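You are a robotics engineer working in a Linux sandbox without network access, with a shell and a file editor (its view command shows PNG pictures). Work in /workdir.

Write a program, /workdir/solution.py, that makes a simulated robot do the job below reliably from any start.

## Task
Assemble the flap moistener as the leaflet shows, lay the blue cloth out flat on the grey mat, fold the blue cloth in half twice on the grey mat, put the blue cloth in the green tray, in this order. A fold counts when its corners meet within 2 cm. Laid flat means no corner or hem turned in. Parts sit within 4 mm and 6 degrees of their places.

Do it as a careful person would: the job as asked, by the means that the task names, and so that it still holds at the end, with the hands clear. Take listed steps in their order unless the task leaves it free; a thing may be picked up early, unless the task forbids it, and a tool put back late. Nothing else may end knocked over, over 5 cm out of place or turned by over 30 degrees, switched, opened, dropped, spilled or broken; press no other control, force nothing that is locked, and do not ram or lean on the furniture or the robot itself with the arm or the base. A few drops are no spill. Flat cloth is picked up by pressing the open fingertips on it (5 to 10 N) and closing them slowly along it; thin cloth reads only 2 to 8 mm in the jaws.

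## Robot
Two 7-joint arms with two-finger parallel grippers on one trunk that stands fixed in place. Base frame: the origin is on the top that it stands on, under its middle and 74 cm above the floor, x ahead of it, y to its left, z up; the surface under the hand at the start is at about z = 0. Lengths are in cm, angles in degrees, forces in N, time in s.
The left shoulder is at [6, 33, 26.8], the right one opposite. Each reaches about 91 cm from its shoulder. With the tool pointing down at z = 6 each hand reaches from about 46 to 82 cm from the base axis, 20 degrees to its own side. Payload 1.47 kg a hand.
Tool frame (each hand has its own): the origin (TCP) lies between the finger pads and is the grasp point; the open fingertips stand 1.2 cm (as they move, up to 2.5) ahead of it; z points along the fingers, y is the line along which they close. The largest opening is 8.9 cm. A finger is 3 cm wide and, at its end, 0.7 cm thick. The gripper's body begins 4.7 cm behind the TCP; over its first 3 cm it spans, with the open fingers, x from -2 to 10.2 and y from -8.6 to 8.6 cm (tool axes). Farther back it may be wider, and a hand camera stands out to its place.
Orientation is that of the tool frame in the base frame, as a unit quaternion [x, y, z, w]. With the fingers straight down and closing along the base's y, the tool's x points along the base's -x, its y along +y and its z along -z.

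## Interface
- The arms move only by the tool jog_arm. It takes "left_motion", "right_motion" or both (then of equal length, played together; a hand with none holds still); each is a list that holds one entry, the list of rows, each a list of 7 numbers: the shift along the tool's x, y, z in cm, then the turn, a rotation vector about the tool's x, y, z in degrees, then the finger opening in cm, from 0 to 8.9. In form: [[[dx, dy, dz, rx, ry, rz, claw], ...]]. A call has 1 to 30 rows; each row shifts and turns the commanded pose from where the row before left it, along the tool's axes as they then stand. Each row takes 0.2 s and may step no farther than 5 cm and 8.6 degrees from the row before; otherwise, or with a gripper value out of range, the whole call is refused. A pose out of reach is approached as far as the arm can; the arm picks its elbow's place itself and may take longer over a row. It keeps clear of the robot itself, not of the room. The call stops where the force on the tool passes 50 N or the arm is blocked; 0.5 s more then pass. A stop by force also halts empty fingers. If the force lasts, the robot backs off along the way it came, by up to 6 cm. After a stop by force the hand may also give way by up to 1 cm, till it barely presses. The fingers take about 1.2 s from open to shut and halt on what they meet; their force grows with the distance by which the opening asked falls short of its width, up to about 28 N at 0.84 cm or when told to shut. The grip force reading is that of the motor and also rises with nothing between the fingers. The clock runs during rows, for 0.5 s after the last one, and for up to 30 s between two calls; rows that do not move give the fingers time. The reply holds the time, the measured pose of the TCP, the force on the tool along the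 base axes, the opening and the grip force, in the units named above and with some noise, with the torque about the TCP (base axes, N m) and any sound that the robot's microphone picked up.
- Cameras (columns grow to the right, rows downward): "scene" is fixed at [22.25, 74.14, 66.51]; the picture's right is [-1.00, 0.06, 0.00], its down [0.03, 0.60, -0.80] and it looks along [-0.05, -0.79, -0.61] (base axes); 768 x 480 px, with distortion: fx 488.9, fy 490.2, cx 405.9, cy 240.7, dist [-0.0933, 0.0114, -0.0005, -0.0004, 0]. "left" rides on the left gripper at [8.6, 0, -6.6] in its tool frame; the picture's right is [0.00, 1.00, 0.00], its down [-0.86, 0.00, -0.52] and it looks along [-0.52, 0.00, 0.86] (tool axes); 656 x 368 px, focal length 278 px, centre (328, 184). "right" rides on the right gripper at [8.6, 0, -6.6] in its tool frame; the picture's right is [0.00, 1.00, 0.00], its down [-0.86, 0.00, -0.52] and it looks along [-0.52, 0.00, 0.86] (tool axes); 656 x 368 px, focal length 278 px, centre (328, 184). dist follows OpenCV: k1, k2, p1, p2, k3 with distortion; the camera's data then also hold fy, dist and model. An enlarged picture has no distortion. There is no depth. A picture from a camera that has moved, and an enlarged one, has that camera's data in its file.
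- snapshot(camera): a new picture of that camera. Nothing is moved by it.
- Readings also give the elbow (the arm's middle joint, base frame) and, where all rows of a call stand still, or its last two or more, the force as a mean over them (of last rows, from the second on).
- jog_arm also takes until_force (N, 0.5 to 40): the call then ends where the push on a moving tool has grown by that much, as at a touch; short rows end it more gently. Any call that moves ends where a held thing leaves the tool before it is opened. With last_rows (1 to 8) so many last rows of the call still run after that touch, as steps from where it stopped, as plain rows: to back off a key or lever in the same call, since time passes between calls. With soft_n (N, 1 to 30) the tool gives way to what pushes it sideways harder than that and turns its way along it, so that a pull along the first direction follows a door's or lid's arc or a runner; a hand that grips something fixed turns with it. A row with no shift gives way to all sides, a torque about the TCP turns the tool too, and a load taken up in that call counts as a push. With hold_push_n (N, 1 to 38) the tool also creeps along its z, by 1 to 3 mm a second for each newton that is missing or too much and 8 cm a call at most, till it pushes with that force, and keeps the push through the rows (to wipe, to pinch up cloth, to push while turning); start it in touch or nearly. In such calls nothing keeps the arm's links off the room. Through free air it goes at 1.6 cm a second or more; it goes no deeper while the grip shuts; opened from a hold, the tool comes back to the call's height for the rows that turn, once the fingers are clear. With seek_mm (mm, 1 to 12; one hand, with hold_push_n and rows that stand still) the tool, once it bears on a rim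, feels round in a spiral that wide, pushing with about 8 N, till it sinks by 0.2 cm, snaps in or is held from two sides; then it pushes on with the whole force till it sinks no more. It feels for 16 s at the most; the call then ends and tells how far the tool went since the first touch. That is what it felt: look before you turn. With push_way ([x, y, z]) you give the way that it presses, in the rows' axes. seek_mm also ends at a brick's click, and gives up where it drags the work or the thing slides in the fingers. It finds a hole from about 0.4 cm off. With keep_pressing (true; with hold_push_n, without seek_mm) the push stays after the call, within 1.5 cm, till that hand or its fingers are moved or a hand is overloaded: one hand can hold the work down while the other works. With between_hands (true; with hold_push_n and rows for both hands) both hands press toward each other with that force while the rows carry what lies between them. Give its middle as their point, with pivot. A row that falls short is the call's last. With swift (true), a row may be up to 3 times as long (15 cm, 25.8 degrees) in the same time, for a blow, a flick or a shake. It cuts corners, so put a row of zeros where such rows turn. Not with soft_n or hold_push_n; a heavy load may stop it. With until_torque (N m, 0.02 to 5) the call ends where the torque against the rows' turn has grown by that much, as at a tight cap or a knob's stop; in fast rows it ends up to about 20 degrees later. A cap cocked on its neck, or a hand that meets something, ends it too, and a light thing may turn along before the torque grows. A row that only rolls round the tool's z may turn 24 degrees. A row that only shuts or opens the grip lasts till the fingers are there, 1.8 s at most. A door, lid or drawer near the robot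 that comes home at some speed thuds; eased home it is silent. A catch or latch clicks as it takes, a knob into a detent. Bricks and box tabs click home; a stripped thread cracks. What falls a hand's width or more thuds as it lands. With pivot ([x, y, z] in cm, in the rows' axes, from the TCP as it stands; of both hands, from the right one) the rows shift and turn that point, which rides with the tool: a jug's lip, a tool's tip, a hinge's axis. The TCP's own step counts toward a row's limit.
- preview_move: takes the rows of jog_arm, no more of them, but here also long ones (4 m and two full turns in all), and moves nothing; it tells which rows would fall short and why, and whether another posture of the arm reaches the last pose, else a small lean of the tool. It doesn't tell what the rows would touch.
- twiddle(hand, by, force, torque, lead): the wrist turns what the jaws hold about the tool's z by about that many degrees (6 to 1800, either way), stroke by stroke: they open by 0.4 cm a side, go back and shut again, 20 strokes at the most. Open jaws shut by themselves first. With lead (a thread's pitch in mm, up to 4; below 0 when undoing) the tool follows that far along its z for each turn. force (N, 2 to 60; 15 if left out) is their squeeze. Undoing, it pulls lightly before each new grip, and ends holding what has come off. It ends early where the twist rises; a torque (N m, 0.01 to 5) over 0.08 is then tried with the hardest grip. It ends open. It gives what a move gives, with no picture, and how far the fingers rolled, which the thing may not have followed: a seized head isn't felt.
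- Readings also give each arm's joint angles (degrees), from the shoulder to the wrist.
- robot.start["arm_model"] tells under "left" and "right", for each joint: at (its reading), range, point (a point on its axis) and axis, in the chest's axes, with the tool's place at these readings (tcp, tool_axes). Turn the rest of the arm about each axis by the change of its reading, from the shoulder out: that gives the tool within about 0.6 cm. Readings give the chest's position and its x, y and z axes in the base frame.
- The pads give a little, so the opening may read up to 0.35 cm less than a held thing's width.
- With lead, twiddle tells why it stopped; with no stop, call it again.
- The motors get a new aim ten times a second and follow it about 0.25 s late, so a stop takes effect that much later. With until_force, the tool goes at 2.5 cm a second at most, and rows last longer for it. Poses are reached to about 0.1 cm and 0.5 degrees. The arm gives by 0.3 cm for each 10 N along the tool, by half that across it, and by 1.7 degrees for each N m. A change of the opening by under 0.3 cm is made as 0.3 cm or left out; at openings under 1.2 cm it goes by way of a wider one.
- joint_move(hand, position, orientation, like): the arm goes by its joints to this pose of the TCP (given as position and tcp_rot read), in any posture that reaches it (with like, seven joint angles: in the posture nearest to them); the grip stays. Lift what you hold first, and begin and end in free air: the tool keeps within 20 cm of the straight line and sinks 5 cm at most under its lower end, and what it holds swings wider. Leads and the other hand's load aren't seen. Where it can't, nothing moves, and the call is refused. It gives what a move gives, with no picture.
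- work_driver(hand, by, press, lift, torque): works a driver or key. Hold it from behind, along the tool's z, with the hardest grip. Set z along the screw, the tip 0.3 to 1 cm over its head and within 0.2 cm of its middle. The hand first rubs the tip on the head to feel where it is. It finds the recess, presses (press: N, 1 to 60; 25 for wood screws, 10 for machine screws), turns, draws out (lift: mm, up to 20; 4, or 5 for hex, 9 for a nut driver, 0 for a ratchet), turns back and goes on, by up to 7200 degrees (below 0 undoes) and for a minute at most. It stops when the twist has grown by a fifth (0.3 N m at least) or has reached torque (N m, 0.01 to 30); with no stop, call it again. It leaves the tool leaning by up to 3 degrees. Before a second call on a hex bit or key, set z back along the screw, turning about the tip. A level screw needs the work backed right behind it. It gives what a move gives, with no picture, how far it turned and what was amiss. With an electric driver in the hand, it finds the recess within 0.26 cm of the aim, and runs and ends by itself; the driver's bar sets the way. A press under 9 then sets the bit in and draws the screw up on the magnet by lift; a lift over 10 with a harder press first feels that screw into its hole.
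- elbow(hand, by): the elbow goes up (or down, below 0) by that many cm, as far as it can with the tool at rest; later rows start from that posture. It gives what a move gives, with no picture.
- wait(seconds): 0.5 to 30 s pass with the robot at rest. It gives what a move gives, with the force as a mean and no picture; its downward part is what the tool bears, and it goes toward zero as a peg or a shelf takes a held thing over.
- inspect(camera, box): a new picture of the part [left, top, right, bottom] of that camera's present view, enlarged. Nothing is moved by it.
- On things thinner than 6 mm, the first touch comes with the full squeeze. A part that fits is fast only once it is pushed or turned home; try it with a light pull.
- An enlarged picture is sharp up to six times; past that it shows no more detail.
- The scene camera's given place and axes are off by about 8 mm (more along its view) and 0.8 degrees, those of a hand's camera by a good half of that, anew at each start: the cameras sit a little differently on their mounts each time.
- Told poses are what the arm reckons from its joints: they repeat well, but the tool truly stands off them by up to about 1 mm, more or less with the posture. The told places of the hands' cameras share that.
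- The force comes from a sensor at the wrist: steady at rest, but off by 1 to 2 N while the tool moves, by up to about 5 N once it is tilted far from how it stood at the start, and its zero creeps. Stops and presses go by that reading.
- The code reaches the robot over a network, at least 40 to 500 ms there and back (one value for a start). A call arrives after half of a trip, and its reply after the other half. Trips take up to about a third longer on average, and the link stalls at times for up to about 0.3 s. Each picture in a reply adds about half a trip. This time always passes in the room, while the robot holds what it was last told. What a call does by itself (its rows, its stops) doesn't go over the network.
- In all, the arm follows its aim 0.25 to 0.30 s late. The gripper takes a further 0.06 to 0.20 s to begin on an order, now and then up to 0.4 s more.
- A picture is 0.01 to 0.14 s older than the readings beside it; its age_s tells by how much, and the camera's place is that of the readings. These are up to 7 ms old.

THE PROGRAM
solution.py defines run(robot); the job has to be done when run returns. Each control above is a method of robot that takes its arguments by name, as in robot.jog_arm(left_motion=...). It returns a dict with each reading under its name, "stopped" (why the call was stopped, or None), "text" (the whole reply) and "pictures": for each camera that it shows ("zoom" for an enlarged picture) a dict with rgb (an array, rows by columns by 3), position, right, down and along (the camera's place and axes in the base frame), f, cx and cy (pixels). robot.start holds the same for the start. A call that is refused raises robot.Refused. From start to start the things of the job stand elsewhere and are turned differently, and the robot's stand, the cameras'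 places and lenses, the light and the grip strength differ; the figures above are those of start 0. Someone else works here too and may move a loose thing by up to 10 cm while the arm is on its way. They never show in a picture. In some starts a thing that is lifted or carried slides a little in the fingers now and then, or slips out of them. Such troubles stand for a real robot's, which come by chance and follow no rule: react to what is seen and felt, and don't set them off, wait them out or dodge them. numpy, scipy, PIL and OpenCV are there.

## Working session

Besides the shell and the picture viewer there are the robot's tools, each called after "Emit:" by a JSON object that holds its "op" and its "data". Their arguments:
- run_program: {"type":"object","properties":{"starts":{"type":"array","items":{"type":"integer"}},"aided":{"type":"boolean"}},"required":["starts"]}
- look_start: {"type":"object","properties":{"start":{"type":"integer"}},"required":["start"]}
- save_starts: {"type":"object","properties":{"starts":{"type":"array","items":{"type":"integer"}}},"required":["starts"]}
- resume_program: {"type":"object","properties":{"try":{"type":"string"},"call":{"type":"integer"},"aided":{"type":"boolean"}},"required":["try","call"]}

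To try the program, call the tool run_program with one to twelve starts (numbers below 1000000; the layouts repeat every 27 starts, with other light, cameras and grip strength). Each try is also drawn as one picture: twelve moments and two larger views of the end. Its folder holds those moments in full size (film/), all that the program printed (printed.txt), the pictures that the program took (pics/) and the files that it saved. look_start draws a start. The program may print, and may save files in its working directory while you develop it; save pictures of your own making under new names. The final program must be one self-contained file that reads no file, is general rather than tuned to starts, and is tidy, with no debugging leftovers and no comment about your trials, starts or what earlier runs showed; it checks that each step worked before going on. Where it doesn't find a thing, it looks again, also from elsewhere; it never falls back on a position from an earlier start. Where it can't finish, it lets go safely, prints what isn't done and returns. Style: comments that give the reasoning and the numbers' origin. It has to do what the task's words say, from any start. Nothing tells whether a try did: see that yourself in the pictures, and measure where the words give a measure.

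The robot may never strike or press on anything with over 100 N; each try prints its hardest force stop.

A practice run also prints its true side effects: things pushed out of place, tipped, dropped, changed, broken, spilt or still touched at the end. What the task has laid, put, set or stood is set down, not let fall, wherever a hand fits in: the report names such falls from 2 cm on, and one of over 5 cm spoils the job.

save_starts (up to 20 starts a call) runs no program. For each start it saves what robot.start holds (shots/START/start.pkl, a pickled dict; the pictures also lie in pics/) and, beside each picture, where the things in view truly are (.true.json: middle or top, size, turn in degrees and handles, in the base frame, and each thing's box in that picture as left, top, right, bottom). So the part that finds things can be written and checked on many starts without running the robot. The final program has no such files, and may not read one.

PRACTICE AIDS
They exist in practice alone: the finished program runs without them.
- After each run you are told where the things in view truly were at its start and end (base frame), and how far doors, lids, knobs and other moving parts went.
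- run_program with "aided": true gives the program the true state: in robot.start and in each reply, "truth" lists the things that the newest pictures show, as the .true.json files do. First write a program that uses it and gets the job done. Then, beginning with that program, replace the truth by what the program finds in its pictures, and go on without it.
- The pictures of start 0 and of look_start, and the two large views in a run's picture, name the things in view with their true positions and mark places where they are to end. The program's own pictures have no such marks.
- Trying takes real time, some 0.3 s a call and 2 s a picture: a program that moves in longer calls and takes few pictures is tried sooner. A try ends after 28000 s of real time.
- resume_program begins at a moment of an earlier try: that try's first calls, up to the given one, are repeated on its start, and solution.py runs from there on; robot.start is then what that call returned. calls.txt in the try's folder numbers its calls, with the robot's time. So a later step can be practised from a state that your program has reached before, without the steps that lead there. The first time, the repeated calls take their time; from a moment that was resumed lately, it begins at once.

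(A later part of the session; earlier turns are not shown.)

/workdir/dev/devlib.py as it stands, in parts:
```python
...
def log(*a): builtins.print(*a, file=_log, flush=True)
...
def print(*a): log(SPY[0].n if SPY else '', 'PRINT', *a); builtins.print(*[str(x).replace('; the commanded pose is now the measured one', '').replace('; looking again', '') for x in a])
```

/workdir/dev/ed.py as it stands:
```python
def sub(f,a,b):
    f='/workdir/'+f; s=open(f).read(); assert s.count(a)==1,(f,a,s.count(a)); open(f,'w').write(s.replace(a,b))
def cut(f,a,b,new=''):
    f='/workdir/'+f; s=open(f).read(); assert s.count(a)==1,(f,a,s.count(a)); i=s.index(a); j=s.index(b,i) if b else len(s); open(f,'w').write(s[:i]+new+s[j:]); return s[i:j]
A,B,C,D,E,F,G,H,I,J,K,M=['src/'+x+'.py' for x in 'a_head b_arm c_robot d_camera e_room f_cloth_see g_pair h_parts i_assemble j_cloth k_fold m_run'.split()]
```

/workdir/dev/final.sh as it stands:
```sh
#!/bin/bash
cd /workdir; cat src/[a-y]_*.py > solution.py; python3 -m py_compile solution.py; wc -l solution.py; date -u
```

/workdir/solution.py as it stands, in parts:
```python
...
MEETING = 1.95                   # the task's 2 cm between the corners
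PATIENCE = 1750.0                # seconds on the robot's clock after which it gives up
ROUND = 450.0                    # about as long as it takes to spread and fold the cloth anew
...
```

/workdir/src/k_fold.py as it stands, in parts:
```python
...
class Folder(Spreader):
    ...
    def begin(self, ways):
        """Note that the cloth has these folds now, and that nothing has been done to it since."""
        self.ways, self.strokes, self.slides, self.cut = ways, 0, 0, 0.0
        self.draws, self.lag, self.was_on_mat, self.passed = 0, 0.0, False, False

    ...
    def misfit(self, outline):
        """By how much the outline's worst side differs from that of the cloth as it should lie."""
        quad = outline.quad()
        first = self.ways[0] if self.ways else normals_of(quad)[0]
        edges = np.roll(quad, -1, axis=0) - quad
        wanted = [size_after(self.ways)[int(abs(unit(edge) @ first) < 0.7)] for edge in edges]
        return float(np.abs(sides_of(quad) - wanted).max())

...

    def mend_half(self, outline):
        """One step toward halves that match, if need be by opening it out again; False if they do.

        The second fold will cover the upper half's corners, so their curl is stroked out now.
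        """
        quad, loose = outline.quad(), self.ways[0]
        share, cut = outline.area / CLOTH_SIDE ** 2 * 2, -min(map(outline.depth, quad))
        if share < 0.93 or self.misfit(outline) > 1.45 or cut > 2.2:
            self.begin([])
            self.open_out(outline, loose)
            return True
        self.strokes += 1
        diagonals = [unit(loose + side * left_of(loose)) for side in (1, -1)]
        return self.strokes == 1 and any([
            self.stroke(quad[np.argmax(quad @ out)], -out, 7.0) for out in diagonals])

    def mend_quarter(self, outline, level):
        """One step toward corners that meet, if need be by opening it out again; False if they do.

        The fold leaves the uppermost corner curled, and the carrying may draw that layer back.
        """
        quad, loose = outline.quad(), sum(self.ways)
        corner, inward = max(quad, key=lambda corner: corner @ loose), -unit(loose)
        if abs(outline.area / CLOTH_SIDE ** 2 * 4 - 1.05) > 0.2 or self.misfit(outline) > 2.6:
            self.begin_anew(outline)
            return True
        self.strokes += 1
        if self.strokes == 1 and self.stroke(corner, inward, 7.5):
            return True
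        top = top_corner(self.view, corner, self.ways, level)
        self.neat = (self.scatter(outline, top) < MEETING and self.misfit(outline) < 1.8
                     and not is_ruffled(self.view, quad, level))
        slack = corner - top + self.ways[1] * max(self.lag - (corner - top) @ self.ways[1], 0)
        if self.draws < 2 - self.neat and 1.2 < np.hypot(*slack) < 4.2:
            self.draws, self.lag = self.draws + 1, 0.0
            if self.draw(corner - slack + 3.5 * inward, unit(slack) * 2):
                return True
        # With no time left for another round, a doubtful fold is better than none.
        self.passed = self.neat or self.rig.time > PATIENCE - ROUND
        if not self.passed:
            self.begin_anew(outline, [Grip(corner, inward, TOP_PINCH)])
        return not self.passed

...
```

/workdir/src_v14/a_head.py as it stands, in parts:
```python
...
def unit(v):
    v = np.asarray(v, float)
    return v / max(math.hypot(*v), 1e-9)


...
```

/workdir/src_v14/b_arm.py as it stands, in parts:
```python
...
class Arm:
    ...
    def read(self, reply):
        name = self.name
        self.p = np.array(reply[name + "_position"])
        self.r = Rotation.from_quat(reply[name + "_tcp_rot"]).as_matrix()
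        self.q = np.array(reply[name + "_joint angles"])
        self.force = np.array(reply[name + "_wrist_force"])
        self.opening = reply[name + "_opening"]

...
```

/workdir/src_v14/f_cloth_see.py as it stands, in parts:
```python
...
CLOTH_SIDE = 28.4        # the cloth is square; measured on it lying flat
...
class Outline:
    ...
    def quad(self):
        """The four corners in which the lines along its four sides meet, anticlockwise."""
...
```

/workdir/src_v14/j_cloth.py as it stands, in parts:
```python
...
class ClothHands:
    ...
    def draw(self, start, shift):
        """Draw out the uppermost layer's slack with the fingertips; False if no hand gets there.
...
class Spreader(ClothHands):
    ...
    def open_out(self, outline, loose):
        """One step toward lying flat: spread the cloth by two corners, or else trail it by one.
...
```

```bash
cd /workdir/dev; python3 tl.py 106 | sed -e 's/{[^}]*}//g' -e 's/  */ /g' | cut -c1-1100; for s in 58 67 69 72 61; do echo $s; grep "scatter" ../runs/106_start$s/log.txt | tail -5 | cut -c1-150; done
```

```text
106_start54 @237 22 TR 62 s37 TRI 44 s25 SQ 75 s22 SQ 75 s21 SQ 69 s24 SQ 90 s25 SQ 94 s26 SQ! 98 c c 100 sl 101 HALVE@416 51 <m0.6 1.1/0.4> K K 51 <m0.5 0.9/0.4> FOLD@453 25 <<m0.9 xy1.9>> K 25 <<m0.8 xy1.2>> ~1.7 CARRY@490 24 <<m1.2 xy1.8>> ~1.6 DRAW@498 24 <<m1.6 xy0.6>> ~0.4 [502 Done.]
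106_start57 @147 22 TR 66 s32 TRI 43 s24 SQ 93 s27 SQ! 88 [236 left arm has no free way to [ 18] 88 - [251 left arm cannot reach its aim] 88 - - s20 SQ 96 c c c 99 sl 101 HALVE@319 50 <m0.3 0.8/4.3> K K 50 <m0.2 0.8/4.4> sl 50 <m0.2 0.8/4.2> FOLD@360 25 <<m1.6 xy16.3>> K 27 <<m5.4 xy15.8>> TR 40 s33 TRI 45 s22 SQ 75 s25 SQ 98 c c 100 c 100 sl 101 HALVE@487 51 <m0.4 0.8/0.8> K K 51 <m0.4 0.8/0.7> sl 51 <m0.4 0.8/0.6> FOLD@524 27 <<m1.5 xy1.9>> K 27 <<m1.5 xy1.9>> ~2.1 TR 25 TR 45 - TR 50 s29 TRI 44 s22 SQ 91 c c c 94 c c 89 - s23 SQ 95 c c c 96 c 96 c 96 c 96 c 96 s26 SQ! [765 Giving up: the is not folded in ] [765 Not done: lay the flat, fold it ]
106_start58 @130 20 TR 52 s28 TRI 53 s30 SQ 59 s22 SQ 96 c c 97 sl 100 HALVE@235 51 <m0.3 0.6/0.6> K K 51 <m0.3 0.6/0.7> sl 51 <m0.2 0.5/0.6> FOLD@276 26 <<m0.9 xy2.2>> K 26 <<m1.0 xy2.1>> ~2.1 DRAW@296 26 <<m0.8 xy2.1>> ~1.7 sl 26 <<m1.0 xy2.0>> ~0.8 CARRY@320 25 <<m0.5 xy1.7>> ~1.8 DRAW@327 26 <<m1.2 xy2.5>> ~1.8 [331 Done.]
106_start61 @124 19 TR 62 s36 TRI 49 s26 SQ 98 c c 98 c 98 sl 101 HALVE@221 51 <m0.7 0.4/1.0> K K 51 <m0.5 0.5/1.1> FOLD@255 26 <<m0.6 xy3.7>> K 26 <<m0.5 xy3.3>> ~3.1 DRAW@273 26 <<m0.7 xy3.3>> ~3.2 DRAW@282 26 <<m0.7 xy3.3>> ~3.1 TR 59 - [302 left arm is in the way] 59 - TR 58 s29 TRI 48 s19 SQ 41 - s27 SQ 41 TR 56 s31 TRI 52 s24 SQ 97 c 98 c 98 - s25 SQ! 99 c 99 c 99 sl 100 HALVE@498 51 <m0.4 0.6/0.4> K K 52 <m0.7 0.6/0.5> FOLD@538 25 <<m0.5 xy3.0>> [550 right arm cannot reach its aim] 25 <<m0.6 xy3.0>> ~3.8 sl 25 <<m0.5 xy2.9>> ~3.1 DRAW@580 25 <<m0.6 xy3.0>> ~3.3 [587 right arm cannot reach its aim] 25 <<m0.6 xy3.0>> ~3.2 CARRY@656 25 <<m0.7 xy2.5>> ~2.3 DRAW@670 25 <<m1.3 xy1.7>> ~1.3 [681 Done.]
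106_start63 @150 21 TR 70 s33 TRI 61 s22 SQ 93 s23 SQ! 99 c c 100 c 100 [260 cloth: stopped in row 16 (left h] 53 s35 TRI 33 TR 35 s33 TRI 46 s27 SQ 98 c c 99 c 98 - s22 SQ! 92 [386 does not come taut] 57 s29 TRI 56 s24 SQ 72 TR 24 TR 26 TR 44 s31 TRI 42 s29 SQ 88 s28 SQ 82 - - s22 SQ 97 c c c 98 c c 99 - s24 SQ! 97 c c 98 sl 101 c [650 Giving up: the is not folded in ] [653 Not done: lay the flat, fold it ]
106_start65 @142 26 TR 83 s35 TRI 67 s25 SQ 98 c c c 97 c 97 c 97 sl 100 sl 102 HALVE@274 51 <m0.3 0.4/0.2> K K 51 <m0.3 0.5/0.3> FOLD@306 26 <<m0.6 xy2.2>> K 26 <<m0.6 xy1.6>> ~0.9 sl 25 <<m0.7 xy1.6>> ~0.6 CARRY@347 24 <<m1.1 xy1.4>> ~1.4 DRAW@354 25 <<m0.8 xy1.2>> ~0.4 [358 Done.]
106_start67 @123 21 TR 63 s35 TRI 71 s25 SQ 99 c c 99 sl 101 HALVE@221 50 <m0.2 0.5/0.8> K K 51 <m0.3 0.7/0.3> FOLD@254 26 <<m0.6 xy18.1>> K 26 <<m0.7 xy18.4>> ~1.5 TR 39 s31 TRI 50 s25 SQ 97 c c 98 sl 100 HALVE@346 50 <m0.7 0.2/0.9> K K 51 <m0.4 0.4/0.4> FOLD@381 26 <<m1.0 xy2.0>> K 26 <<m0.9 xy1.9>> ~1.3 sl 26 <<m1.1 xy1.8>> ~0.4 CARRY@416 26 <<m1.5 xy2.0>> ~1.8 DRAW@423 27 <<m1.6 xy2.5>> ~1.6 [427 Done.]
106_start69 @199 25 TR 49 s34 TRI 53 s24 SQ 95 c c 97 c c 97 s24 SQ! 98 c c 99 sl 101 HALVE@342 51 <m0.5 0.8/0.1> K K 52 <m0.5 0.6/0.2> FOLD@375 26 <<m1.1 xy2.2>> K 26 <<m1.0 xy2.0>> ~2.2 DRAW@394 26 <<m1.1 xy1.9>> ~2.3 DRAW@401 26 <<m0.8 xy1.8>> ~1.7 sl 26 <<m1.1 xy1.7>> ~1.9 CARRY@436 25 <<m0.9 xy2.7>> ~2.6 DRAW@443 25 <<m0.9 xy1.9>> ~1.9 [447 Done.]
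106_start72 @117 21 [127 left arm has no free way to [ 14] 21 TR 62 s36 TRI 44 s22 SQ 94 [204 right arm has no free way to [36] 93 [226 left elbow would touch the wall] 51 s25 SQ 98 c [279 right arm has no free way to [47] 98 c 99 c 99 - - s23 SQ! 97 c c 99 sl 102 HALVE@366 49 <m0.8 2.8/1.0> K K 51 <m0.5 3.1/0.7> sl 51 <m0.5 3.0/0.7> sl 51 <m0.7 2.9/0.7> sl 51 <m0.5 2.8/0.6> sl 51 <m0.4 2.8/0.7> [430 left arm cannot reach its aim] 27 <<m0.7 xy3.8>> K ~1.1 CARRY@457 26 <<m1.5 xy2.6>> ~1.5 DRAW@465 26 <<m1.3 xy1.9>> ~1.9 [469 Done.]
106_start75 @195 22 TR 73 s35 TRI 56 s26 SQ 99 c c 100 c 101 sl 102 HALVE@288 51 <m0.6 0.3/1.3> K K 52 <m0.4 0.2/1.4> FOLD@323 26 <<m0.4 xy2.6>> K 26 <<m0.6 xy3.1>> ~1.3 sl 26 <<m0.5 xy3.1>> ~0.4 CARRY@360 26 <<m1.3 xy2.5>> ~1.6 DRAW@367 26 <<m2.0 xy3.4>> ~1.9 DRAW@374 27 <<m1.9 xy3.5>> ~0.5 [385 has been moved] 28 TR 28 TR 47 s33 TRI 56 s25 SQ 96 c c 97 sl 99 HALVE@494 51 <m1.4 1.3/1.9> K K [518 is not to be seen] 20 <m20.5 13.8/7.7> TR 43 s28 TRI 45 s22 SQ 72 s24 SQ 97 c c 98 c c 97 s23 SQ! 99 c c 99 c 99 c 100 sl 101 c [694 Giving up: the is not folded in ] [697 Not done: lay the flat, fold it ]
106_start76 @156 23 TR 35 TR 56 s35 TRI 45 [240 does not come taut] 41 s35 TRI 51 TR 45 s34 TRI 44 TR 33 s36 TRI 41 s22 SQ 96 [362 right arm has no free way to [17] 95 c c 96 c c 96 s25 SQ! 96 c c 97 sl 100 c 100 HALVE@463 51 <m1.3 2.7/1.8> K K 51 <m1.0 2.8/1.6> sl 51 <m0.8 2.9/1.5> sl 51 <m0.7 2.8/1.6> FOLD@510 26 <<m1.9 xy16.6>> K 27 <<m2.6 xy18.2>> TR 38 TR 46 s28 TRI 64 s24 SQ 97 c c 98 sl 100 sl 100 HALVE@645 51 <m1.0 4.3/1.1> K K 51 <m1.0 4.6/1.1> sl 51 <m0.8 4.6/1.1> FOLD@678 26 <<m0.6 xy4.6>> K 26 <<m0.8 xy4.9>> ~1.1 sl 26 <<m0.7 xy5.0>> ~0.7 CARRY@730 26 <<m1.9 xy2.9>> ~2.9 DRAW@737 27 <<m2.3 xy2.6>> ~2.7 DRAW@745 28 <<m2.1 xy2.8>> ~2.4 [749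 Not done: make sure that the clo]
106_start80 @114 20 TR 53 s35 TRI 56 s24 SQ 97 c c c 98 c 99 s24 SQ! 98 c 100 sl 101 HALVE@241 51 <m0.4 0.4/1.2> K K 51 <m0.3 0.5/0.7> FOLD@273 25 <<m1.8 xy2.2>> K 25 <<m1.0 xy1.6>> ~2.0 DRAW@288 25 <<m0.9 xy1.6>> ~1.8 DRAW@299 26 <<m0.9 xy1.6>> ~1.8 TR 46 s37 TRI 37 s22 SQ 56 s24 SQ 98 c c c 100 sl 101 HALVE@414 51 <m0.4 0.3/0.8> K K 52 <m0.4 0.6/0.6> FOLD@450 26 <<m1.0 xy18.3>> K 26 <<m0.9 xy19.0>> ~1.2 TR 50 s26 TRI 61 s26 SQ 75 s25 SQ 99 c c c 99 c 100 c 100 c 100 c 100 s24 SQ! 98 c 99 sl 101 HALVE@623 50 <m0.7 1.0/1.5> K K 50 <m0.6 0.8/1.6> sl 50 <m0.6 0.8/1.6> [660 left arm cannot reach its aim] [670 Giving up: the is not folded in ] [670 Not done: lay the flat, fold it ]
58
290 scatter 2.1 top [-1.12 -0.88] true (-0.6 -1.8 z0.1) (-0.0 -2.1 z0.1) (-0.8 -0.2 z0.4) (-1.2 -1.1 z0.9) 
299 scatter 1.7 top [-1.03 -0.77] true (-0.6 -1.8 z0.1) (0.0 -2.0 z0.1) (-0.8 -0.1 z0.4) (-1.1 -0.9 z0.9) 
307 scatter 0.8 top [-0.72 -0.95] true (-0.4 -1.7 z0.1) (0.2 -1.9 z0.1) (-0.6 -0.1 z0.3) (-0.7 -1.0 z0.8) 
322 scatter 1.8 top [-0.01 -1.45] true (-0.4 -0.5 z0.5) (0.0 -0.5 z0.6) (-0.7 0.2 z1.0) (0.1 -1.4 z1.2) 
329 scatter 1.8 top [ 0.09 -1.6 ] true (-0.3 -2.5 z0.5) (0.0 -1.7 z0.5) (-0.7 -0.1 z0.8) (0.0 -1.5 z1.2) 
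67
265 scatter 1.5 top [ 0.19 -0.09] true (-0.6 -0.8 z0.1) (-1.0 -0.6 z0.1) (-0.2 -0.2 z0.1) (-10.6 -15.9 z1.0) 
393 scatter 1.3 top [-0.15 -0.02] true (-1.2 -1.3 z0.1) (-1.0 -1.0 z0.2) (-0.0 0.2 z0.2) (-0.7 -0.2 z1.7) 
402 scatter 0.4 top [-0.41 -0.27] true (-1.3 -1.5 z0.1) (-1.1 -1.3 z0.2) (-0.1 -0.1 z0.2) (-0.8 -0.5 z1.7) 
418 scatter 1.8 top [ 0.05 -1.95] true (-1.3 -0.9 z0.5) (-1.1 -1.0 z0.6) (-0.3 -0.3 z0.7) (-0.2 -2.3 z2.2) 
425 scatter 1.6 top [ 0.12 -1.76] true (-1.1 -2.6 z0.5) (-1.1 -1.5 z0.6) (-0.2 -0.3 z0.6) (-0.1 -2.1 z2.2) 
69
396 scatter 2.3 top [-1.51 -1.39] true (-0.5 -1.2 z0.1) (0.1 -1.3 z0.3) (-0.5 0.3 z0.6) (-1.4 -1.4 z0.7) 
409 scatter 1.7 top [-0.91 -1.05] true (-0.3 -1.0 z0.1) (0.3 -1.1 z0.3) (-0.3 0.5 z0.6) (-1.0 -1.2 z0.7) 
417 scatter 1.9 top [-1.   -1.53] true (-0.9 -1.3 z0.1) (-0.1 -1.5 z0.1) (-1.1 -1.7 z0.8) (-0.8 0.0 z0.9) 
438 scatter 2.6 top [-2.55  0.06] true (-0.5 -0.6 z0.5) (-0.0 -0.7 z0.8) (-2.3 -2.3 z1.3) (-1.6 0.0 z1.5) 
445 scatter 1.9 top [-0.52 -1.77] true (-0.4 -0.8 z0.5) (0.0 -0.9 z0.6) (-0.5 -1.9 z1.1) (-1.0 -0.1 z1.4) 
72
444 scatter 1.1 top [-0.6   0.06] true (-0.3 -1.4 z0.1) (-2.7 -2.9 z0.1) (-0.0 -0.2 z0.6) (-0.4 -1.1 z0.7) 
460 scatter 1.5 top [-0.16 -1.74] true (-0.9 -0.6 z0.6) (-1.8 -0.4 z0.6) (-0.0 -2.3 z0.9) (-0.6 -0.6 z1.3) 
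467 scatter 1.9 top [-0.06 -1.29] true (-0.9 -0.9 z0.5) (-1.7 -1.8 z0.5) (0.0 -1.7 z0.9) (-0.7 -0.2 z1.1) 
61
575 scatter 3.1 top [-3.09 -0.8 ] true (-0.7 -1.4 z0.1) (-1.3 -0.2 z0.9) (-3.5 -1.4 z1.3) (-0.6 -1.5 z1.5) 
582 scatter 3.3 top [-3.12 -0.36] true (-0.7 -1.5 z0.1) (-1.3 -0.3 z0.9) (-3.6 -1.5 z1.3) (-0.6 -1.7 z1.6) 
640 scatter 3.2 top [-3.12 -0.34] true (-0.7 -1.5 z0.1) (-1.3 -0.3 z0.9) (-3.6 -1.5 z1.3) (-0.6 -1.7 z1.6) 
664 scatter 2.3 top [-2.4  -1.61] true (-0.5 -0.6 z0.5) (-1.1 -0.0 z1.5) (-2.6 -2.0 z1.8) (-0.4 -0.7 z1.9) 
676 scatter 1.3 top [-0.29 -1.42] true (-0.4 -1.2 z0.5) (-0.4 -0.2 z1.2) (0.0 -1.0 z1.3) (-0.6 -1.9 z1.8) 
```

```bash
cd /workdir/dev; python3 - <<'EOF'
import re,glob,numpy as np
rows=[]
for R in sorted(glob.glob('../runs/10[36]_*')):
    L=open(R+'/log.txt').read().split('\n'); fresh=False
    for l in L:
        if re.match(r'\d+ fold ',l): fresh=True
        if fresh and ' scatter ' in l:
            fresh=False; c=np.array([[float(v) for v in m] for m in re.findall(r'\((-?[\d.]+) (-?[\d.]+) z([\d.]+)\)',l)])
            if np.abs(c[:,:2]).max()<5:
                b=c[:2,:2].mean(0); rows.append([*(c[2,:2]-b),*(c[3,:2]-b)])
rows=np.array(rows); print(len(rows), np.median(rows,0).round(2), rows.mean(0).round(2)); print(rows.round(1).tolist())
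from ed import *
cut(K,'    def mend_half(self, outline):','    def mend_quarter(self, outline, level):','''    def mend_half(self, outline):
        """Open the halved cloth out again if its halves do not match; False if they do."""
        share, cut = outline.area / CLOTH_SIDE ** 2 * 2, -min(map(outline.depth, outline.quad()))
        if share > 0.93 and self.misfit(outline) < 1.45 and cut < 2.2:
            return False
        loose = self.ways[0]
        self.begin([])
        self.open_out(outline, loose)
        return True

''')
sub(K,'''            if self.draw(corner - slack + 3.5 * inward, unit(slack) * 2):
''','''            # A third of it is curl. A longer draw would pull the upper half past the lower.
            if self.draw(corner - slack + 3.5 * inward, unit(slack) * min(np.hypot(*slack) / 1.5, 2)):
''')
EOF
```

```text
20 [ 0.15 -0.03 -0.3   0.42] [ 0.16  0.22 -0.3   0.28]
[[-0.1, 0.9, -1.1, 0.4], [-0.9, -0.8, -0.7, 1.0], [0.4, -0.2, -1.0, 0.6], [1.6, 0.2, 0.2, -1.0], [-0.2, 2.2, 0.4, 2.4], [0.9, -0.3, -0.5, -1.8], [1.1, 0.4, 0.7, 0.2], [-0.2, -0.4, -0.3, 0.4], [0.3, 0.4, -0.2, -1.0], [0.2, -0.7, 0.0, 0.1], [-0.2, -0.8, 0.2, -0.2], [-0.5, 1.8, -0.9, 0.8], [0.7, -0.8, -2.3, 0.5], [-2.6, -0.6, 0.3, -0.8], [0.8, 1.2, -0.3, 0.8], [1.1, 1.3, 0.4, 1.0], [-0.3, 1.6, -1.2, -0.2], [-0.8, -2.1, -0.4, 0.6], [1.9, 1.6, 1.7, 1.4], [0.1, -0.7, -1.0, 0.4]]
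```

```bash
cd /workdir/dev; python3 - <<'EOF'
from ed import *
sub(K,'''            # A third of it is curl. A longer draw would pull the upper half past the lower.
            if self.draw(corner - slack + 3.5 * inward, unit(slack) * min(np.hypot(*slack) / 1.5, 2)):
''','''            # A third of it is curl: a longer draw would pull the upper half past the lower one.
            shift = unit(slack) * min(np.hypot(*slack) / 1.5, 2)
            if self.draw(corner - slack + 3.5 * inward, shift):
''')
sub(K,'PATIENCE = 1750.0 ','PATIENCE = 1650.0 ')
EOF
cd ..; awk 'length > 100 {print FILENAME":"FNR}' src/*.py; dev/final.sh; cp -r src src_v15; python3 -c "import solution; print(solution.PATIENCE)"; grep -n "open(\|pickle\|truth" solution.py
```

```text
3522 solution.py
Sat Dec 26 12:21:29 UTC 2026
1650.0
```

Emit:
{"op": "run_program", "data": {"starts": [200,201,202,203,204,205,206,207,208,209]}}

```text
start 200: the program ran to its end; ended at 837 s after 347 calls; force stops 0; side effects: none; picture: runs/107_start200/film.png
truly, at the start (base frame, cm): moistener foot middle [23.6, -11.7, 0.8], turned -170.0 degrees; blue well middle [42.4, -24.7, 2.6], turned 147.0 degrees; felt wick middle [7.2, -19.4, 0.9], turned 45.0 degrees; white roller middle [26.8, -24.9, 2.2], turned -5.0 degrees; steel collar middle [38.2, -8.8, 0.6], turned -111.0 degrees; blue cloth middle [24.7, 22.6, 2.1], its own corners [[20.3, 21.7, 0.1], [25.9, 11.3, 0.6], [21.8, 22.0, 4.9], [20.5, 32.9, 0.3]], 27% lying open; grey mat top [28.3, 19.0, 0.0], turned -90.0 degrees; green tray top [31.8, -42.2, 0.4], turned -87.0 degrees; moistener leaflet middle [59.2, -14.8, 13.3], turned -89.0 degrees; roller chock middle [27.0, -24.9, 0.6], turned -96.0 degrees; green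 tray middle [31.8, -42.2, 1.1], turned -87.0 degrees
truly, at the end (base frame, cm): moistener foot middle [18.2, -12.7, 0.8], turned -171.0 degrees; blue well middle [18.2, -12.6, 3.6], turned -171.0 degrees; white roller middle [18.0, -12.6, 5.2], turned 99.0 degrees; steel collar middle [18.2, -12.6, 6.0], turned -171.0 degrees; blue cloth middle [32.6, -41.9, 0.9], its own corners [[38.5, -34.7, 0.7], [37.9, -34.3, 0.6], [39.0, -35.1, 1.6], [38.5, -33.9, 1.0]], 26% lying open; grey mat top [28.3, 19.0, 0.0], turned -90.0 degrees; green tray top [31.8, -42.2, 0.4], turned -87.0 degrees; green tray middle [31.8, -42.2, 1.1], turned -87.0 degrees; roller chock middle [27.0, -24.9, 0.6], turned -96.0 degrees; yellow t-shirt middle [28.8, 54.4, 5.2], its own corners (two of the hem, then the upper outer ends) [[38.5, 57.5, 4.9], [38.2, 51.0, 5.5], [31.6, 48.8, 5.0], [31.0, 60.0, 5.0]], the middle of its top edge [38.7, 54.5, 4.7], 28% lying open; folded yellow t-shirt middle [30.6, 53.8, 3.0], turned -89.0 degrees; folded yellow t-shirt middle [30.1, 54.2, 1.0], turned -91.0 degrees
collar: stopped in row 8 (left hand): the held thing left the tool; the commanded pose is now the measured one; looking again
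collar: the fingers met something beside the collar; looking again
cloth: stopped in row 26 (left hand): the held thing left the tool; the commanded pose is now the measured one; looking again
Done.

start 201: the program ran to its end; ended at 356 s after 208 calls; force stops 0; side effects: none; picture: runs/107_start201/film.png
truly, at the start (base frame, cm): moistener foot middle [25.5, -39.3, 0.8], turned -74.0 degrees; blue well middle [32.0, -56.2, 2.6], turned 180.0 degrees; felt wick middle [40.9, -21.5, 0.9], turned 126.0 degrees; white roller middle [44.8, -40.0, 2.2], turned 72.0 degrees; steel collar middle [35.2, -31.0, 0.6], turned -28.0 degrees; blue cloth middle [12.4, -11.2, 2.4], its own corners [[8.2, -13.6, 0.7], [19.2, -19.7, 0.2], [9.8, -15.6, 5.6], [4.0, -6.4, 0.1]], 23% lying open; green tray top [56.7, -54.0, 0.4], turned -51.0 degrees; moistener leaflet middle [68.4, -10.8, 13.3], turned -47.0 degrees
truly, at the end (base frame, cm): moistener foot middle [27.6, -44.4, 0.8], turned -84.0 degrees; blue well middle [27.6, -44.5, 3.6], turned 95.0 degrees; white roller middle [27.6, -44.5, 5.2], turned 5.0 degrees; steel collar middle [38.5, -43.0, 0.6], turned -80.0 degrees; blue cloth middle [12.4, -11.2, 2.4], its own corners [[8.2, -13.6, 0.7], [19.2, -19.7, 0.2], [9.8, -15.6, 5.6], [4.0, -6.4, 0.1]], 23% lying open; green tray top [56.7, -54.0, 0.4], turned -51.0 degrees
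collar: stopped in row 8 (right hand): the held thing left the tool; the commanded pose is now the measured one; looking again
collar: stopped in row 7 (right hand): the held thing left the tool; the commanded pose is now the measured one; looking again
collar: the fingers met something beside the collar; looking again
collar: the fingers met something beside the collar; looking again
collar: the fingers met something beside the collar; looking again
collar: the fingers met something beside the collar; looking again
collar: the fingers met something beside the collar; looking again
collar: no hand can take the collar to its place; looking again
Giving up: the collar is not in its place.
Not done: assemble the flap moistener; lay the cloth flat, fold it and put it in the tray.

start 202: the program ran to its end; ended at 1671 s after 750 calls; force stops 0; side effects: none; picture: runs/107_start202/film.png
truly, at the start (base frame, cm): moistener foot middle [11.2, -6.9, 0.8], turned -97.0 degrees; blue well middle [21.1, -21.2, 2.6], turned -96.0 degrees; felt wick middle [6.6, -19.4, 0.9], turned 94.0 degrees; white roller middle [28.4, -27.7, 2.2], turned -5.0 degrees; steel collar middle [36.2, -7.3, 0.6], turned 14.0 degrees; blue cloth middle [25.8, 22.7, 2.3], its own corners [[21.4, 24.4, 0.4], [24.5, 12.3, 0.2], [22.0, 21.9, 4.5], [22.3, 32.1, 0.1]], 22% lying open; grey mat top [28.3, 19.0, 0.0], turned -90.0 degrees; green tray top [34.4, -45.7, 0.4], turned -90.0 degrees; moistener leaflet middle [63.9, -14.8, 13.3], turned -88.0 degrees; roller chock middle [28.6, -27.7, 0.6], turned -96.0 degrees; green tray middle [34.4, -45.7, 1.1], turned -90.0 degrees
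truly, at the end (base frame, cm): moistener foot middle [11.2, -6.9, 0.8], turned -97.0 degrees; blue well middle [11.2, -6.8, 3.6], turned -97.0 degrees; white roller middle [11.2, -6.8, 5.2], turned -7.0 degrees; steel collar middle [11.2, -6.7, 6.0], turned 83.0 degrees; blue cloth middle [32.8, -0.6, 0.2], its own corners [[47.9, -13.9, 0.1], [45.7, 13.7, 0.9], [18.1, 12.6, 1.0], [22.6, -12.9, 0.1]], 96% lying open; grey mat top [28.3, 19.0, 0.0], turned -90.0 degrees; green tray top [34.4, -45.7, 0.4], turned -90.0 degrees; roller chock middle [28.4, -27.7, 0.6], turned -95.0 degrees; green tray middle [34.4, -45.7, 1.1], turned -90.0 degrees; moistener leaflet middle [63.9, -14.8, 13.3], turned -88.0 degrees
roller: the roller slipped; looking again
cloth: the cloth slipped out of the fingers; looking again
cloth: the cloth does not come taut; looking again
Giving up: the cloth is not folded in the tray.
Not done: lay the cloth flat, fold it and put it in the tray.

start 203: the program ran to its end; ended at 594 s after 288 calls; force stops 0; side effects: none; picture: runs/107_start203/film.png
truly, at the start (base frame, cm): moistener foot middle [21.6, -11.6, 0.8], turned 76.0 degrees; blue well middle [9.7, -15.9, 2.6], turned -48.0 degrees; felt wick middle [47.6, -2.2, 0.9], turned 162.0 degrees; white roller middle [35.9, -23.3, 2.2], turned 13.0 degrees; steel collar middle [34.4, -10.2, 0.6], turned -97.0 degrees; blue cloth middle [31.3, 22.1, 2.2], its own corners [[26.9, 23.0, 0.2], [28.1, 11.1, 0.2], [27.2, 22.6, 4.8], [26.1, 30.6, 0.1]], 26% lying open; grey mat top [28.3, 19.0, 0.0], turned -90.0 degrees; green tray top [27.9, -44.0, 0.4], turned -93.0 degrees; roller chock middle [36.0, -23.2, 0.6], turned -78.0 degrees; moistener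 leaflet middle [63.8, -21.9, 13.3], turned -92.0 degrees; green tray middle [27.9, -44.0, 1.1], turned -93.0 degrees
truly, at the end (base frame, cm): moistener foot middle [17.1, -8.8, 0.8], turned 76.0 degrees; blue well middle [17.1, -8.8, 3.6], turned -104.0 degrees; white roller middle [17.1, -8.7, 5.2], turned -14.0 degrees; steel collar middle [17.1, -8.9, 6.0], turned -104.0 degrees; blue cloth middle [28.8, -42.6, 0.8], its own corners [[35.2, -35.0, 1.0], [35.6, -35.9, 0.7], [35.3, -35.9, 0.5], [34.8, -37.3, 1.4]], 26% lying open; grey mat top [28.3, 19.0, 0.0], turned -90.0 degrees; green tray top [27.9, -44.0, 0.4], turned -93.0 degrees; green tray middle [27.9, -44.0, 1.1], turned -93.0 degrees; yellow t-shirt middle [28.8, 54.4, 5.2], its own corners (two of the hem, then the upper outer ends) [[38.5, 57.5, 4.9], [38.2, 51.0, 5.5], [31.6, 48.8, 5.0], [31.0, 60.0, 5.0]], the middle of its top edge [38.7, 54.5, 4.7], 28% lying open; folded yellow t-shirt middle [30.6, 53.8, 3.0], turned -89.0 degrees; folded yellow t-shirt middle [30.1, 54.2, 1.0], turned -91.0 degrees; roller chock middle [36.1, -23.7, 0.6], turned -72.0 degrees
Done.

start 204: the program ran to its end; ended at 689 s after 292 calls; force stops 0; side effects: none; picture: runs/107_start204/film.png
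truly, at the start (base frame, cm): moistener foot middle [16.9, -5.3, 0.8], turned -115.0 degrees; blue well middle [4.6, -11.0, 2.6], turned -70.0 degrees; felt wick middle [44.3, -8.3, 0.9], turned -24.0 degrees; white roller middle [32.4, -24.0, 2.2], turned 16.0 degrees; steel collar middle [33.6, -6.8, 0.6], turned 83.0 degrees; blue cloth middle [25.4, 22.5, 2.5], its own corners [[21.5, 25.0, 0.1], [22.7, 12.0, 0.2], [21.7, 23.0, 3.9], [26.9, 35.5, 0.1]], 24% lying open; grey mat top [28.3, 19.0, 0.0], turned -90.0 degrees; green tray top [28.8, -43.8, 0.4], turned -97.0 degrees; moistener leaflet middle [60.6, -14.5, 13.3], turned -92.0 degrees; roller chock middle [32.5, -23.9, 0.6], turned -75.0 degrees; green tray middle [28.8, -43.8, 1.1], turned -97.0 degrees
truly, at the end (base frame, cm): moistener foot middle [16.9, -5.3, 0.8], turned -115.0 degrees; blue well middle [17.0, -5.2, 3.6], turned 65.0 degrees; white roller middle [17.0, -5.2, 5.2], turned -25.0 degrees; steel collar middle [17.0, -5.2, 6.0], turned 65.0 degrees; blue cloth middle [29.1, -43.1, 0.8], its own corners [[35.8, -35.1, 0.5], [35.8, -36.7, 1.2], [35.6, -36.5, 0.5], [35.8, -36.6, 0.6]], 25% lying open; grey mat top [28.3, 19.0, 0.0], turned -90.0 degrees; green tray top [28.8, -43.8, 0.4], turned -97.0 degrees; yellow t-shirt middle [28.8, 54.4, 5.2], its own corners (two of the hem, then the upper outer ends) [[38.5, 57.5, 4.9], [38.2, 51.0, 5.5], [31.6, 48.8, 5.0], [31.0, 60.0, 5.0]], the middle of its top edge [38.7, 54.5, 4.7], 28% lying open; folded yellow t-shirt middle [30.6, 53.8, 3.0], turned -89.0 degrees; green tray middle [28.8, -43.8, 1.1], turned -97.0 degrees; folded yellow t-shirt middle [30.1, 54.2, 1.0], turned -91.0 degrees; roller chock middle [32.1, -25.9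, 0.6], turned -75.0 degrees
Done.

start 205: the program ran to its end; ended at 852 s after 427 calls; force stops 0; side effects: none; picture: runs/107_start205/film.png
truly, at the start (base frame, cm): moistener foot middle [16.3, -11.0, 0.8], turned -131.0 degrees; blue well middle [21.5, -27.7, 2.6], turned -81.0 degrees; felt wick middle [3.3, -21.1, 0.9], turned -158.0 degrees; white roller middle [31.7, -27.0, 2.2], turned 24.0 degrees; steel collar middle [31.3, -8.2, 0.6], turned -19.0 degrees; blue cloth middle [25.3, 23.3, 2.3], its own corners [[20.9, 25.2, 0.1], [23.0, 12.5, 0.2], [19.3, 22.8, 4.5], [23.5, 34.8, 0.1]], 23% lying open; green tray top [32.4, -45.1, 0.4], turned -88.0 degrees; roller chock middle [31.8, -26.9, 0.6], turned -67.0 degrees; green tray middle [32.4, -45.1, 1.1], turned -88.0 degrees; moistener leaflet middle [66.7, -18.4, 13.3], turned -90.0 degrees
truly, at the end (base frame, cm): moistener foot middle [16.2, -11.0, 0.8], turned -130.0 degrees; blue well middle [16.2, -11.1, 3.6], turned -131.0 degrees; felt wick middle [4.9, -20.0, 0.9], turned -134.0 degrees; white roller middle [31.7, -27.0, 2.2], turned 24.0 degrees; steel collar middle [31.3, -8.2, 0.6], turned -19.0 degrees; blue cloth middle [25.3, 23.3, 2.3], its own corners [[20.9, 25.2, 0.1], [23.0, 12.5, 0.2], [19.3, 22.8, 4.5], [23.5, 34.8, 0.1]], 23% lying open; green tray top [32.4, -45.1, 0.4], turned -88.0 degrees; roller chock middle [31.8, -26.9, 0.6], turned -67.0 degrees
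well: no hand gets a view of [ 17. -10.   1.]; looking again
wick: the left arm cannot reach its aim; looking again
wick: the left arm has no free way to [  5. -20.  10.]; looking again
wick: the left arm has no free way to [  5. -19.   8.]; looking again
wick: the left arm has no free way to [  5. -19.   8.]; looking again
wick: the left arm has no free way to [  6. -19.   9.]; looking again
wick: the left arm has no free way to [  5. -19.   8.]; looking again
wick: the wick does not stay put; looking again
wick: the wick does not stay put; looking again
Giving up: the wick is not in its place.
Not done: assemble the flap moistener; lay the cloth flat, fold it and put it in the tray.

start 206: the program ran to its end; ended at 952 s after 351 calls; force stops 0; side effects: none; picture: runs/107_start206/film.png
truly, at the start (base frame, cm): moistener foot middle [10.7, -11.5, 0.8], turned -59.0 degrees; blue well middle [28.2, -19.3, 2.6], turned -13.0 degrees; felt wick middle [41.9, -30.9, 0.9], turned -46.0 degrees; white roller middle [28.2, -30.2, 2.2], turned 11.0 degrees; steel collar middle [39.4, -18.7, 0.6], turned -66.0 degrees; blue cloth middle [27.2, 13.6, 2.4], its own corners [[25.1, 16.6, 0.1], [24.3, 3.1, 0.2], [23.0, 14.8, 4.7], [25.2, 24.0, 0.1]], 21% lying open; grey mat top [28.3, 14.0, 0.0], turned -90.0 degrees; moistener leaflet middle [60.9, -22.1, 13.3], turned -101.0 degrees; roller chock middle [28.3, -30.2, 0.6], turned -79.0 degrees; green tray middle [27.2, -48.7, 1.1], turned -82.0 degrees
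truly, at the end (base frame, cm): moistener foot middle [10.7, -11.5, 0.8], turned -59.0 degrees; blue well middle [10.7, -11.5, 3.6], turned -59.0 degrees; white roller middle [10.6, -11.5, 5.2], turned 31.0 degrees; steel collar middle [10.7, -11.4, 6.0], turned -59.0 degrees; blue cloth middle [27.5, -47.6, 0.8], its own corners [[33.4, -40.4, 1.8], [32.5, -39.2, 0.5], [33.0, -40.0, 0.7], [32.9, -40.2, 0.5]], 26% lying open; grey mat top [28.3, 14.0, 0.0], turned -90.0 degrees; green tray top [27.2, -48.7, 0.4], turned -82.0 degrees; green tray middle [27.2, -48.7, 1.1], turned -82.0 degrees; roller chock middle [28.1, -31.7, 0.6], turned -84.0 degrees; yellow t-shirt middle [28.8, 49.4, 5.2], its own corners (two of the hem, then the upper outer ends) [[38.5, 52.5, 4.9], [38.2, 46.0, 5.5], [31.6, 43.9, 5.0], [30.9, 55.0, 5.0]], the middle of its top edge [38.7, 49.5, 4.7], 28% lying open; folded yellow t-shirt middle [30.6, 48.8, 3.0], turned -89.0 degrees
Done.

start 207: the program ran to its end; ended at 1759 s after 747 calls; force stops 0; side effects: none; picture: runs/107_start207/film.png
truly, at the start (base frame, cm): moistener foot middle [23.7, -43.7, 0.8], turned -13.0 degrees; blue well middle [34.6, -51.0, 2.6], turned 46.0 degrees; felt wick middle [33.2, -28.7, 0.9], turned 113.0 degrees; white roller middle [44.1, -40.7, 2.2], turned 18.0 degrees; steel collar middle [40.0, -21.0, 0.6], turned -163.0 degrees; blue cloth middle [11.4, -10.8, 2.4], its own corners [[7.7, -10.6, 0.2], [14.3, -20.6, 0.2], [6.9, -14.5, 3.8], [5.2, -3.3, 0.1]], 20% lying open; green tray top [57.9, -52.6, 0.4], turned -45.0 degrees; moistener leaflet middle [65.3, -15.3, 13.3], turned -43.0 degrees; roller chock middle [44.2, -40.7, 0.6], turned -72.0 degrees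; green tray middle [57.9, -52.6, 1.1], turned -45.0 degrees
truly, at the end (base frame, cm): moistener foot middle [23.7, -43.7, 0.8], turned -13.0 degrees; blue well middle [23.6, -43.7, 3.6], turned -13.0 degrees; white roller middle [23.6, -43.8, 5.2], turned 77.0 degrees; steel collar middle [23.6, -43.7, 6.0], turned 167.0 degrees; blue cloth middle [57.2, -50.9, 0.9], its own corners [[59.1, -41.4, 0.5], [56.3, -43.3, 0.5], [59.3, -41.4, 1.7], [57.7, -40.2, 0.5]], 28% lying open; grey mat top [13.6, -9.0, 0.0], turned -45.0 degrees; green tray top [57.9, -52.6, 0.4], turned -45.0 degrees; green tray middle [57.9, -52.6, 1.1], turned -45.0 degrees; roller chock middle [44.3, -40.7, 0.6], turned -72.0 degrees; moistener leaflet middle [65.3, -15.3, 13.3], turned -43.0 degrees
cloth: the right arm is in the way; looking again
cloth: the left arm cannot reach its aim; looking again
cloth: the left elbow would touch the wall; looking again
cloth: the left arm cannot make way; looking again
cloth: the left arm cannot make way; looking again
Done.

start 208: the program ran to its end; ended at 713 s after 324 calls; force stops 0; side effects: none; picture: runs/107_start208/film.png
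truly, at the start (base frame, cm): moistener foot middle [26.6, -10.8, 0.8], turned -168.0 degrees; blue well middle [15.2, -22.6, 2.6], turned -116.0 degrees; felt wick middle [35.9, -24.7, 0.9], turned 96.0 degrees; white roller middle [28.5, -26.7, 2.2], turned 17.0 degrees; steel collar middle [41.6, -7.7, 0.6], turned -32.0 degrees; blue cloth middle [22.9, 20.0, 2.6], its own corners [[18.2, 22.0, 0.1], [21.1, 8.7, 0.3], [19.1, 19.9, 5.8], [20.6, 30.1, 0.1]], 22% lying open; green tray top [26.9, -45.1, 0.4], turned -90.0 degrees; moistener leaflet middle [65.4, -18.2, 13.3], turned -86.0 degrees; roller chock middle [28.6, -26.6, 0.6], turned -73.0 degrees; green tray middle [26.9, -45.1, 1.1], turned -90.0 degrees
truly, at the end (base frame, cm): moistener foot middle [16.0, -12.3, 0.8], turned -172.0 degrees; blue well middle [16.0, -12.3, 3.6], turned -172.0 degrees; white roller middle [15.9, -12.3, 5.2], turned 98.0 degrees; steel collar middle [16.0, -12.4, 6.0], turned 8.0 degrees; blue cloth middle [27.6, -44.2, 0.8], its own corners [[34.4, -38.2, 0.7], [34.3, -36.7, 0.5], [34.8, -37.9, 1.1], [34.2, -38.0, 0.6]], 26% lying open; grey mat top [28.3, 19.0, 0.0], turned -90.0 degrees; green tray top [26.9, -45.1, 0.4], turned -90.0 degrees; green tray middle [26.9, -45.1, 1.1], turned -90.0 degrees; roller chock middle [28.6, -26.6, 0.6], turned -73.0 degrees; yellow t-shirt middle [28.8, 54.4, 5.2], its own corners (two of the hem, then the upper outer ends) [[38.5, 57.5, 4.9], [38.2, 51.0, 5.5], [31.6, 48.8, 5.0], [31.0, 60.0, 5.0]], the middle of its top edge [38.7, 54.5, 4.7], 28% lying open; folded yellow t-shirt middle [30.6, 53.8, 3.0], turned -89.0 degrees; folded yellow t-shirt middle [30.1, 54.2, 1.0], turned -91.0 degrees
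roller: stopped in row 8 (left hand): the held thing left the tool; the commanded pose is now the measured one; looking again
Done.

start 209: the program ran to its end; ended at 1199 s after 509 calls; force stops 0; side effects: none; picture: runs/107_start209/film.png
truly, at the start (base frame, cm): moistener foot middle [16.2, -2.3, 0.8], turned 66.0 degrees; blue well middle [20.2, -18.7, 2.6], turned -66.0 degrees; felt wick middle [42.0, -7.3, 0.9], turned -39.0 degrees; white roller middle [42.8, -18.8, 2.2], turned 34.0 degrees; steel collar middle [32.2, -4.3, 0.6], turned -10.0 degrees; blue cloth middle [31.3, 26.6, 2.1], its own corners [[28.0, 27.6, 0.1], [31.1, 15.6, 0.2], [28.5, 27.5, 4.7], [28.5, 38.4, 0.2]], 27% lying open; grey mat top [28.3, 24.0, 0.0], turned -90.0 degrees; moistener leaflet middle [59.5, -15.5, 13.3], turned -93.0 degrees; roller chock middle [43.0, -18.7, 0.6], turned -56.0 degrees; green tray middle [31.8, -38.0, 1.1], turned -89.0 degrees
truly, at the end (base frame, cm): moistener foot middle [16.2, -2.3, 0.8], turned 66.0 degrees; blue well middle [16.2, -2.4, 3.6], turned -114.0 degrees; white roller middle [16.1, -2.3, 5.2], turned -24.0 degrees; steel collar middle [16.2, -2.4, 6.0], turned -114.0 degrees; blue cloth middle [32.0, -37.0, 0.9], its own corners [[38.4, -30.5, 0.5], [38.7, -30.4, 1.1], [38.1, -28.8, 0.6], [38.7, -30.5, 0.9]], 26% lying open; grey mat top [28.3, 24.0, 0.0], turned -90.0 degrees; green tray top [31.8, -38.0, 0.4], turned -89.0 degrees; green tray middle [31.8, -38.0, 1.1], turned -89.0 degrees; roller chock middle [43.0, -18.7, 0.6], turned -56.0 degrees; yellow t-shirt middle [28.8, 59.4, 5.2], its own corners (two of the hem, then the upper outer ends) [[38.5, 62.5, 4.9], [38.2, 56.0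, 5.5], [31.6, 53.8, 5.0], [31.0, 65.0, 5.0]], the middle of its top edge [38.7, 59.5, 4.7], 28% lying open; folded yellow t-shirt middle [30.6, 58.8, 3.0], turned -89.0 degrees
well: the well does not go into its place; looking again
Done.
```

```bash
cd /workdir; cp solution.py solution_107.py; sed -n '/# ---- taking and placing/,/def aim/p;/def build/,$p' src/i_assemble.py; head -c 600 runs/107_start201/calls.txt; ls runs/107_start201/pics | tail -30 | tr '\n' ' '
```

```text
    # ---- taking and placing ----

    def take(self, part):
        """Pick a part up; returns the arm and its pitch."""
        rig = self.rig
        for _ in range(4):
            room, arm, side, pitch = self.best_way(part, self.takings(part), self.seat_of(part),
                                                   self.bearer(part).yaw)
            slides = part.p[2] < 0.5 and part is not self.roller
            if room < -0.7 and slides and self.draw_out(part, room):
                self.find(part)
                continue
            if room < -1.5:
                raise Trouble(f"no hand can take the {part.name} to its place")
            p, r = grasp_pose(part, part.p, side, pitch)
            self.tried.append((part, arm, round(side / 45) % 8))
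            rig.travel(arm, p + HOVER * UP, r, part.width + part.spare)
            before, yaw = part.p, part.yaw
            if not self.sight(arm, part, (2, 2, 0, 0, 0, 18), LYING if part.p[2] < 0.5 else ASKEW):
                self.hunt(part)
            elif dist(before, part.p) < 1.2 and (part.round or abs(wrap(yaw - part.yaw)) < 10):
                break
        else:
            raise Trouble(f"the {part.name} does not stay put")
        p, r = grasp_pose(part, part.p, side + (0 if part.round else wrap(part.yaw - yaw)), pitch)
        rig.move(arm, p + UP * (part.size[2] - part.grip + 1.0), r)
        if rig.move(arm, p, step=0.4, until_force=4):
            raise Trouble(f"the fingers met something beside the {part.name}")
        rig.settle(arm, p, r, 0.08)
        unladen = arm.force[2]
        # Asking for 1 cm less than the width gives the full squeeze.
        rig.move(arm, claw=part.width - 1.0)
        if not -0.6 < arm.opening - part.width < 0.35:
            raise Trouble(f"the jaws did not shut on the {part.name}")
        arm.busy, self.held = True, (arm.r.T @ (part.p - arm.p), arm.r.T @ part.r)
        if rig.move(arm, p + UP * (LIFT + 1.2 * (part is self.roller)), step=0.8):
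            raise Trouble(f"the {part.name} slipped")
        # The collar weighs 0.6 N; the well, which is as wide, over 3 with what is in it.
        if part is self.collar and part.p[2] > 3 and unladen - arm.force[2] > 2.0:
            rig.move(arm, p, step=0.3, until_force=6)
            rig.move(arm, claw=part.width + part.spare)
            arm.busy = False
            rig.move(arm, p + HOVER * UP, step=1.5)
            self.hunt(part)
            raise Trouble("the well came up in the collar's stead")
        return arm, pitch

    def follow_hand(self, arm, part):
        part.p, part.r = arm.p + arm.r @ self.held[0], arm.r @ self.held[1]

    def carry(self, arm, part, origin, side, pitch):
        """Bring the held part's origin to a place, as low over the top as the things allow."""
        self.follow_hand(arm, part)
        hull = part.hull()[::4]
        r = hand_down(side, pitch)
        self.rig.travel(arm, origin - r @ self.held[0], r, skip=[part.name],
                        load=[np.c_[(hull - arm.p) @ arm.r, np.zeros(len(hull))]])

    def free_spot(self, arm, part, near, lengths, side, pitch):
        """The spot of the top nearest the held part, at one of these lengths from a point."""
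        self.follow_hand(arm, part)
        hull = (part.hull()[::4] - part.p) @ arm.r @ hand_down(side, pitch).T
        things = [thing for name, thing in self.rig.obstacles.items() if name != part.name]
        for length in lengths:
            spots = [at(near[:2] + length * way(bearing), 0) for bearing in range(0, 360, 15)]
            for spot in sorted(spots, key=lambda spot: dist(spot, part.p)):
                if (min(thing.distance(hull + spot).min() for thing in things) > 1.2
                        and self.room(arm, part, spot + UP * LIFT, side, pitch, [part.name]) > 1):
                    return spot
        return None

    def see_held(self, arm, part):
        """Measure how the part sits in the fingers now: it may have slid or turned in them."""
        self.follow_hand(arm, part)
        view, fits = self.rig.look(arm, part.corners(1.2)), []
        for sink, spans in ((0, (0.6, 0, 0.6, 0, 9, 0)), (1.2, (2.0, 0, 1.8, 0, 30, 0))):
            part.p = part.p + sink * arm.r[:, 2]
            fit = Fit(view, part, (3, 0.1, 1.0, 0.7, 12, 0.7), arm.r)
            if fit.adopt(spans):
                fits.append((fit.share - sink / 20, arm.r.T @ (part.p - arm.p), arm.r.T @ part.r))
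            self.follow_hand(arm, part)
            if fit.share > 0.75:
                break
        if not fits:
            raise Trouble(f"the {part.name} is not seen in the fingers")
        self.held = max(fits, key=lambda fitted: fitted[0])[1:]
        self.follow_hand(arm, part)

    def aim(self, arm, part, origin, yaw):
    def build(self):
        self.hunt_base()
        self.make_room()
        for part in self.parts[1:]:
            self.add(part)


1 1.3 s jog_arm
2 5.3 s joint_move
3 8.7 s joint_move
4 9.6 s jog_arm
5 9.8 s snapshot
6 10.1 s snapshot
7 12.9 s jog_arm
8 13.1 s snapshot
9 13.3 s snapshot
10 14.9 s jog_arm
11 15.1 s snapshot
12 15.4 s snapshot
13 17.8 s jog_arm
14 18.0 s snapshot
15 18.2 s snapshot
16 20.6 s jog_arm
17 20.8 s snapshot
18 21.0 s snapshot
19 22.8 s jog_arm
20 22.9 s snapshot
21 23.1 s snapshot
22 49.0 s jog_arm
23 50.6 s joint_move
24 55.3 s jog_arm
25 55.5 s inspect
26 59.8 s jog_arm
27 62.5 s jog_arm
28 63.5 s jog_arm
29 65.6 s jog_arm
30 69.5 s jog_arm
31 70.5 s jog_arm
32 72.0 s jog_arm
33 74.8 s jog_arm163_zoom.json 163_zoom.png 166_zoom.json 166_zoom.png 170_zoom.json 170_zoom.png 173_right.json 173_right.png 175_zoom.json 175_zoom.png 178_zoom.json 178_zoom.png 188_zoom.json 188_zoom.png 190_zoom.json 190_zoom.png 201_zoom.json 201_zoom.png 203_zoom.json 203_zoom.png 213_zoom.json 213_zoom.png 215_zoom.json 215_zoom.png 227_zoom.json 227_zoom.png 229_zoom.json 229_zoom.png 239_zoom.json 239_zoom.png 
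```

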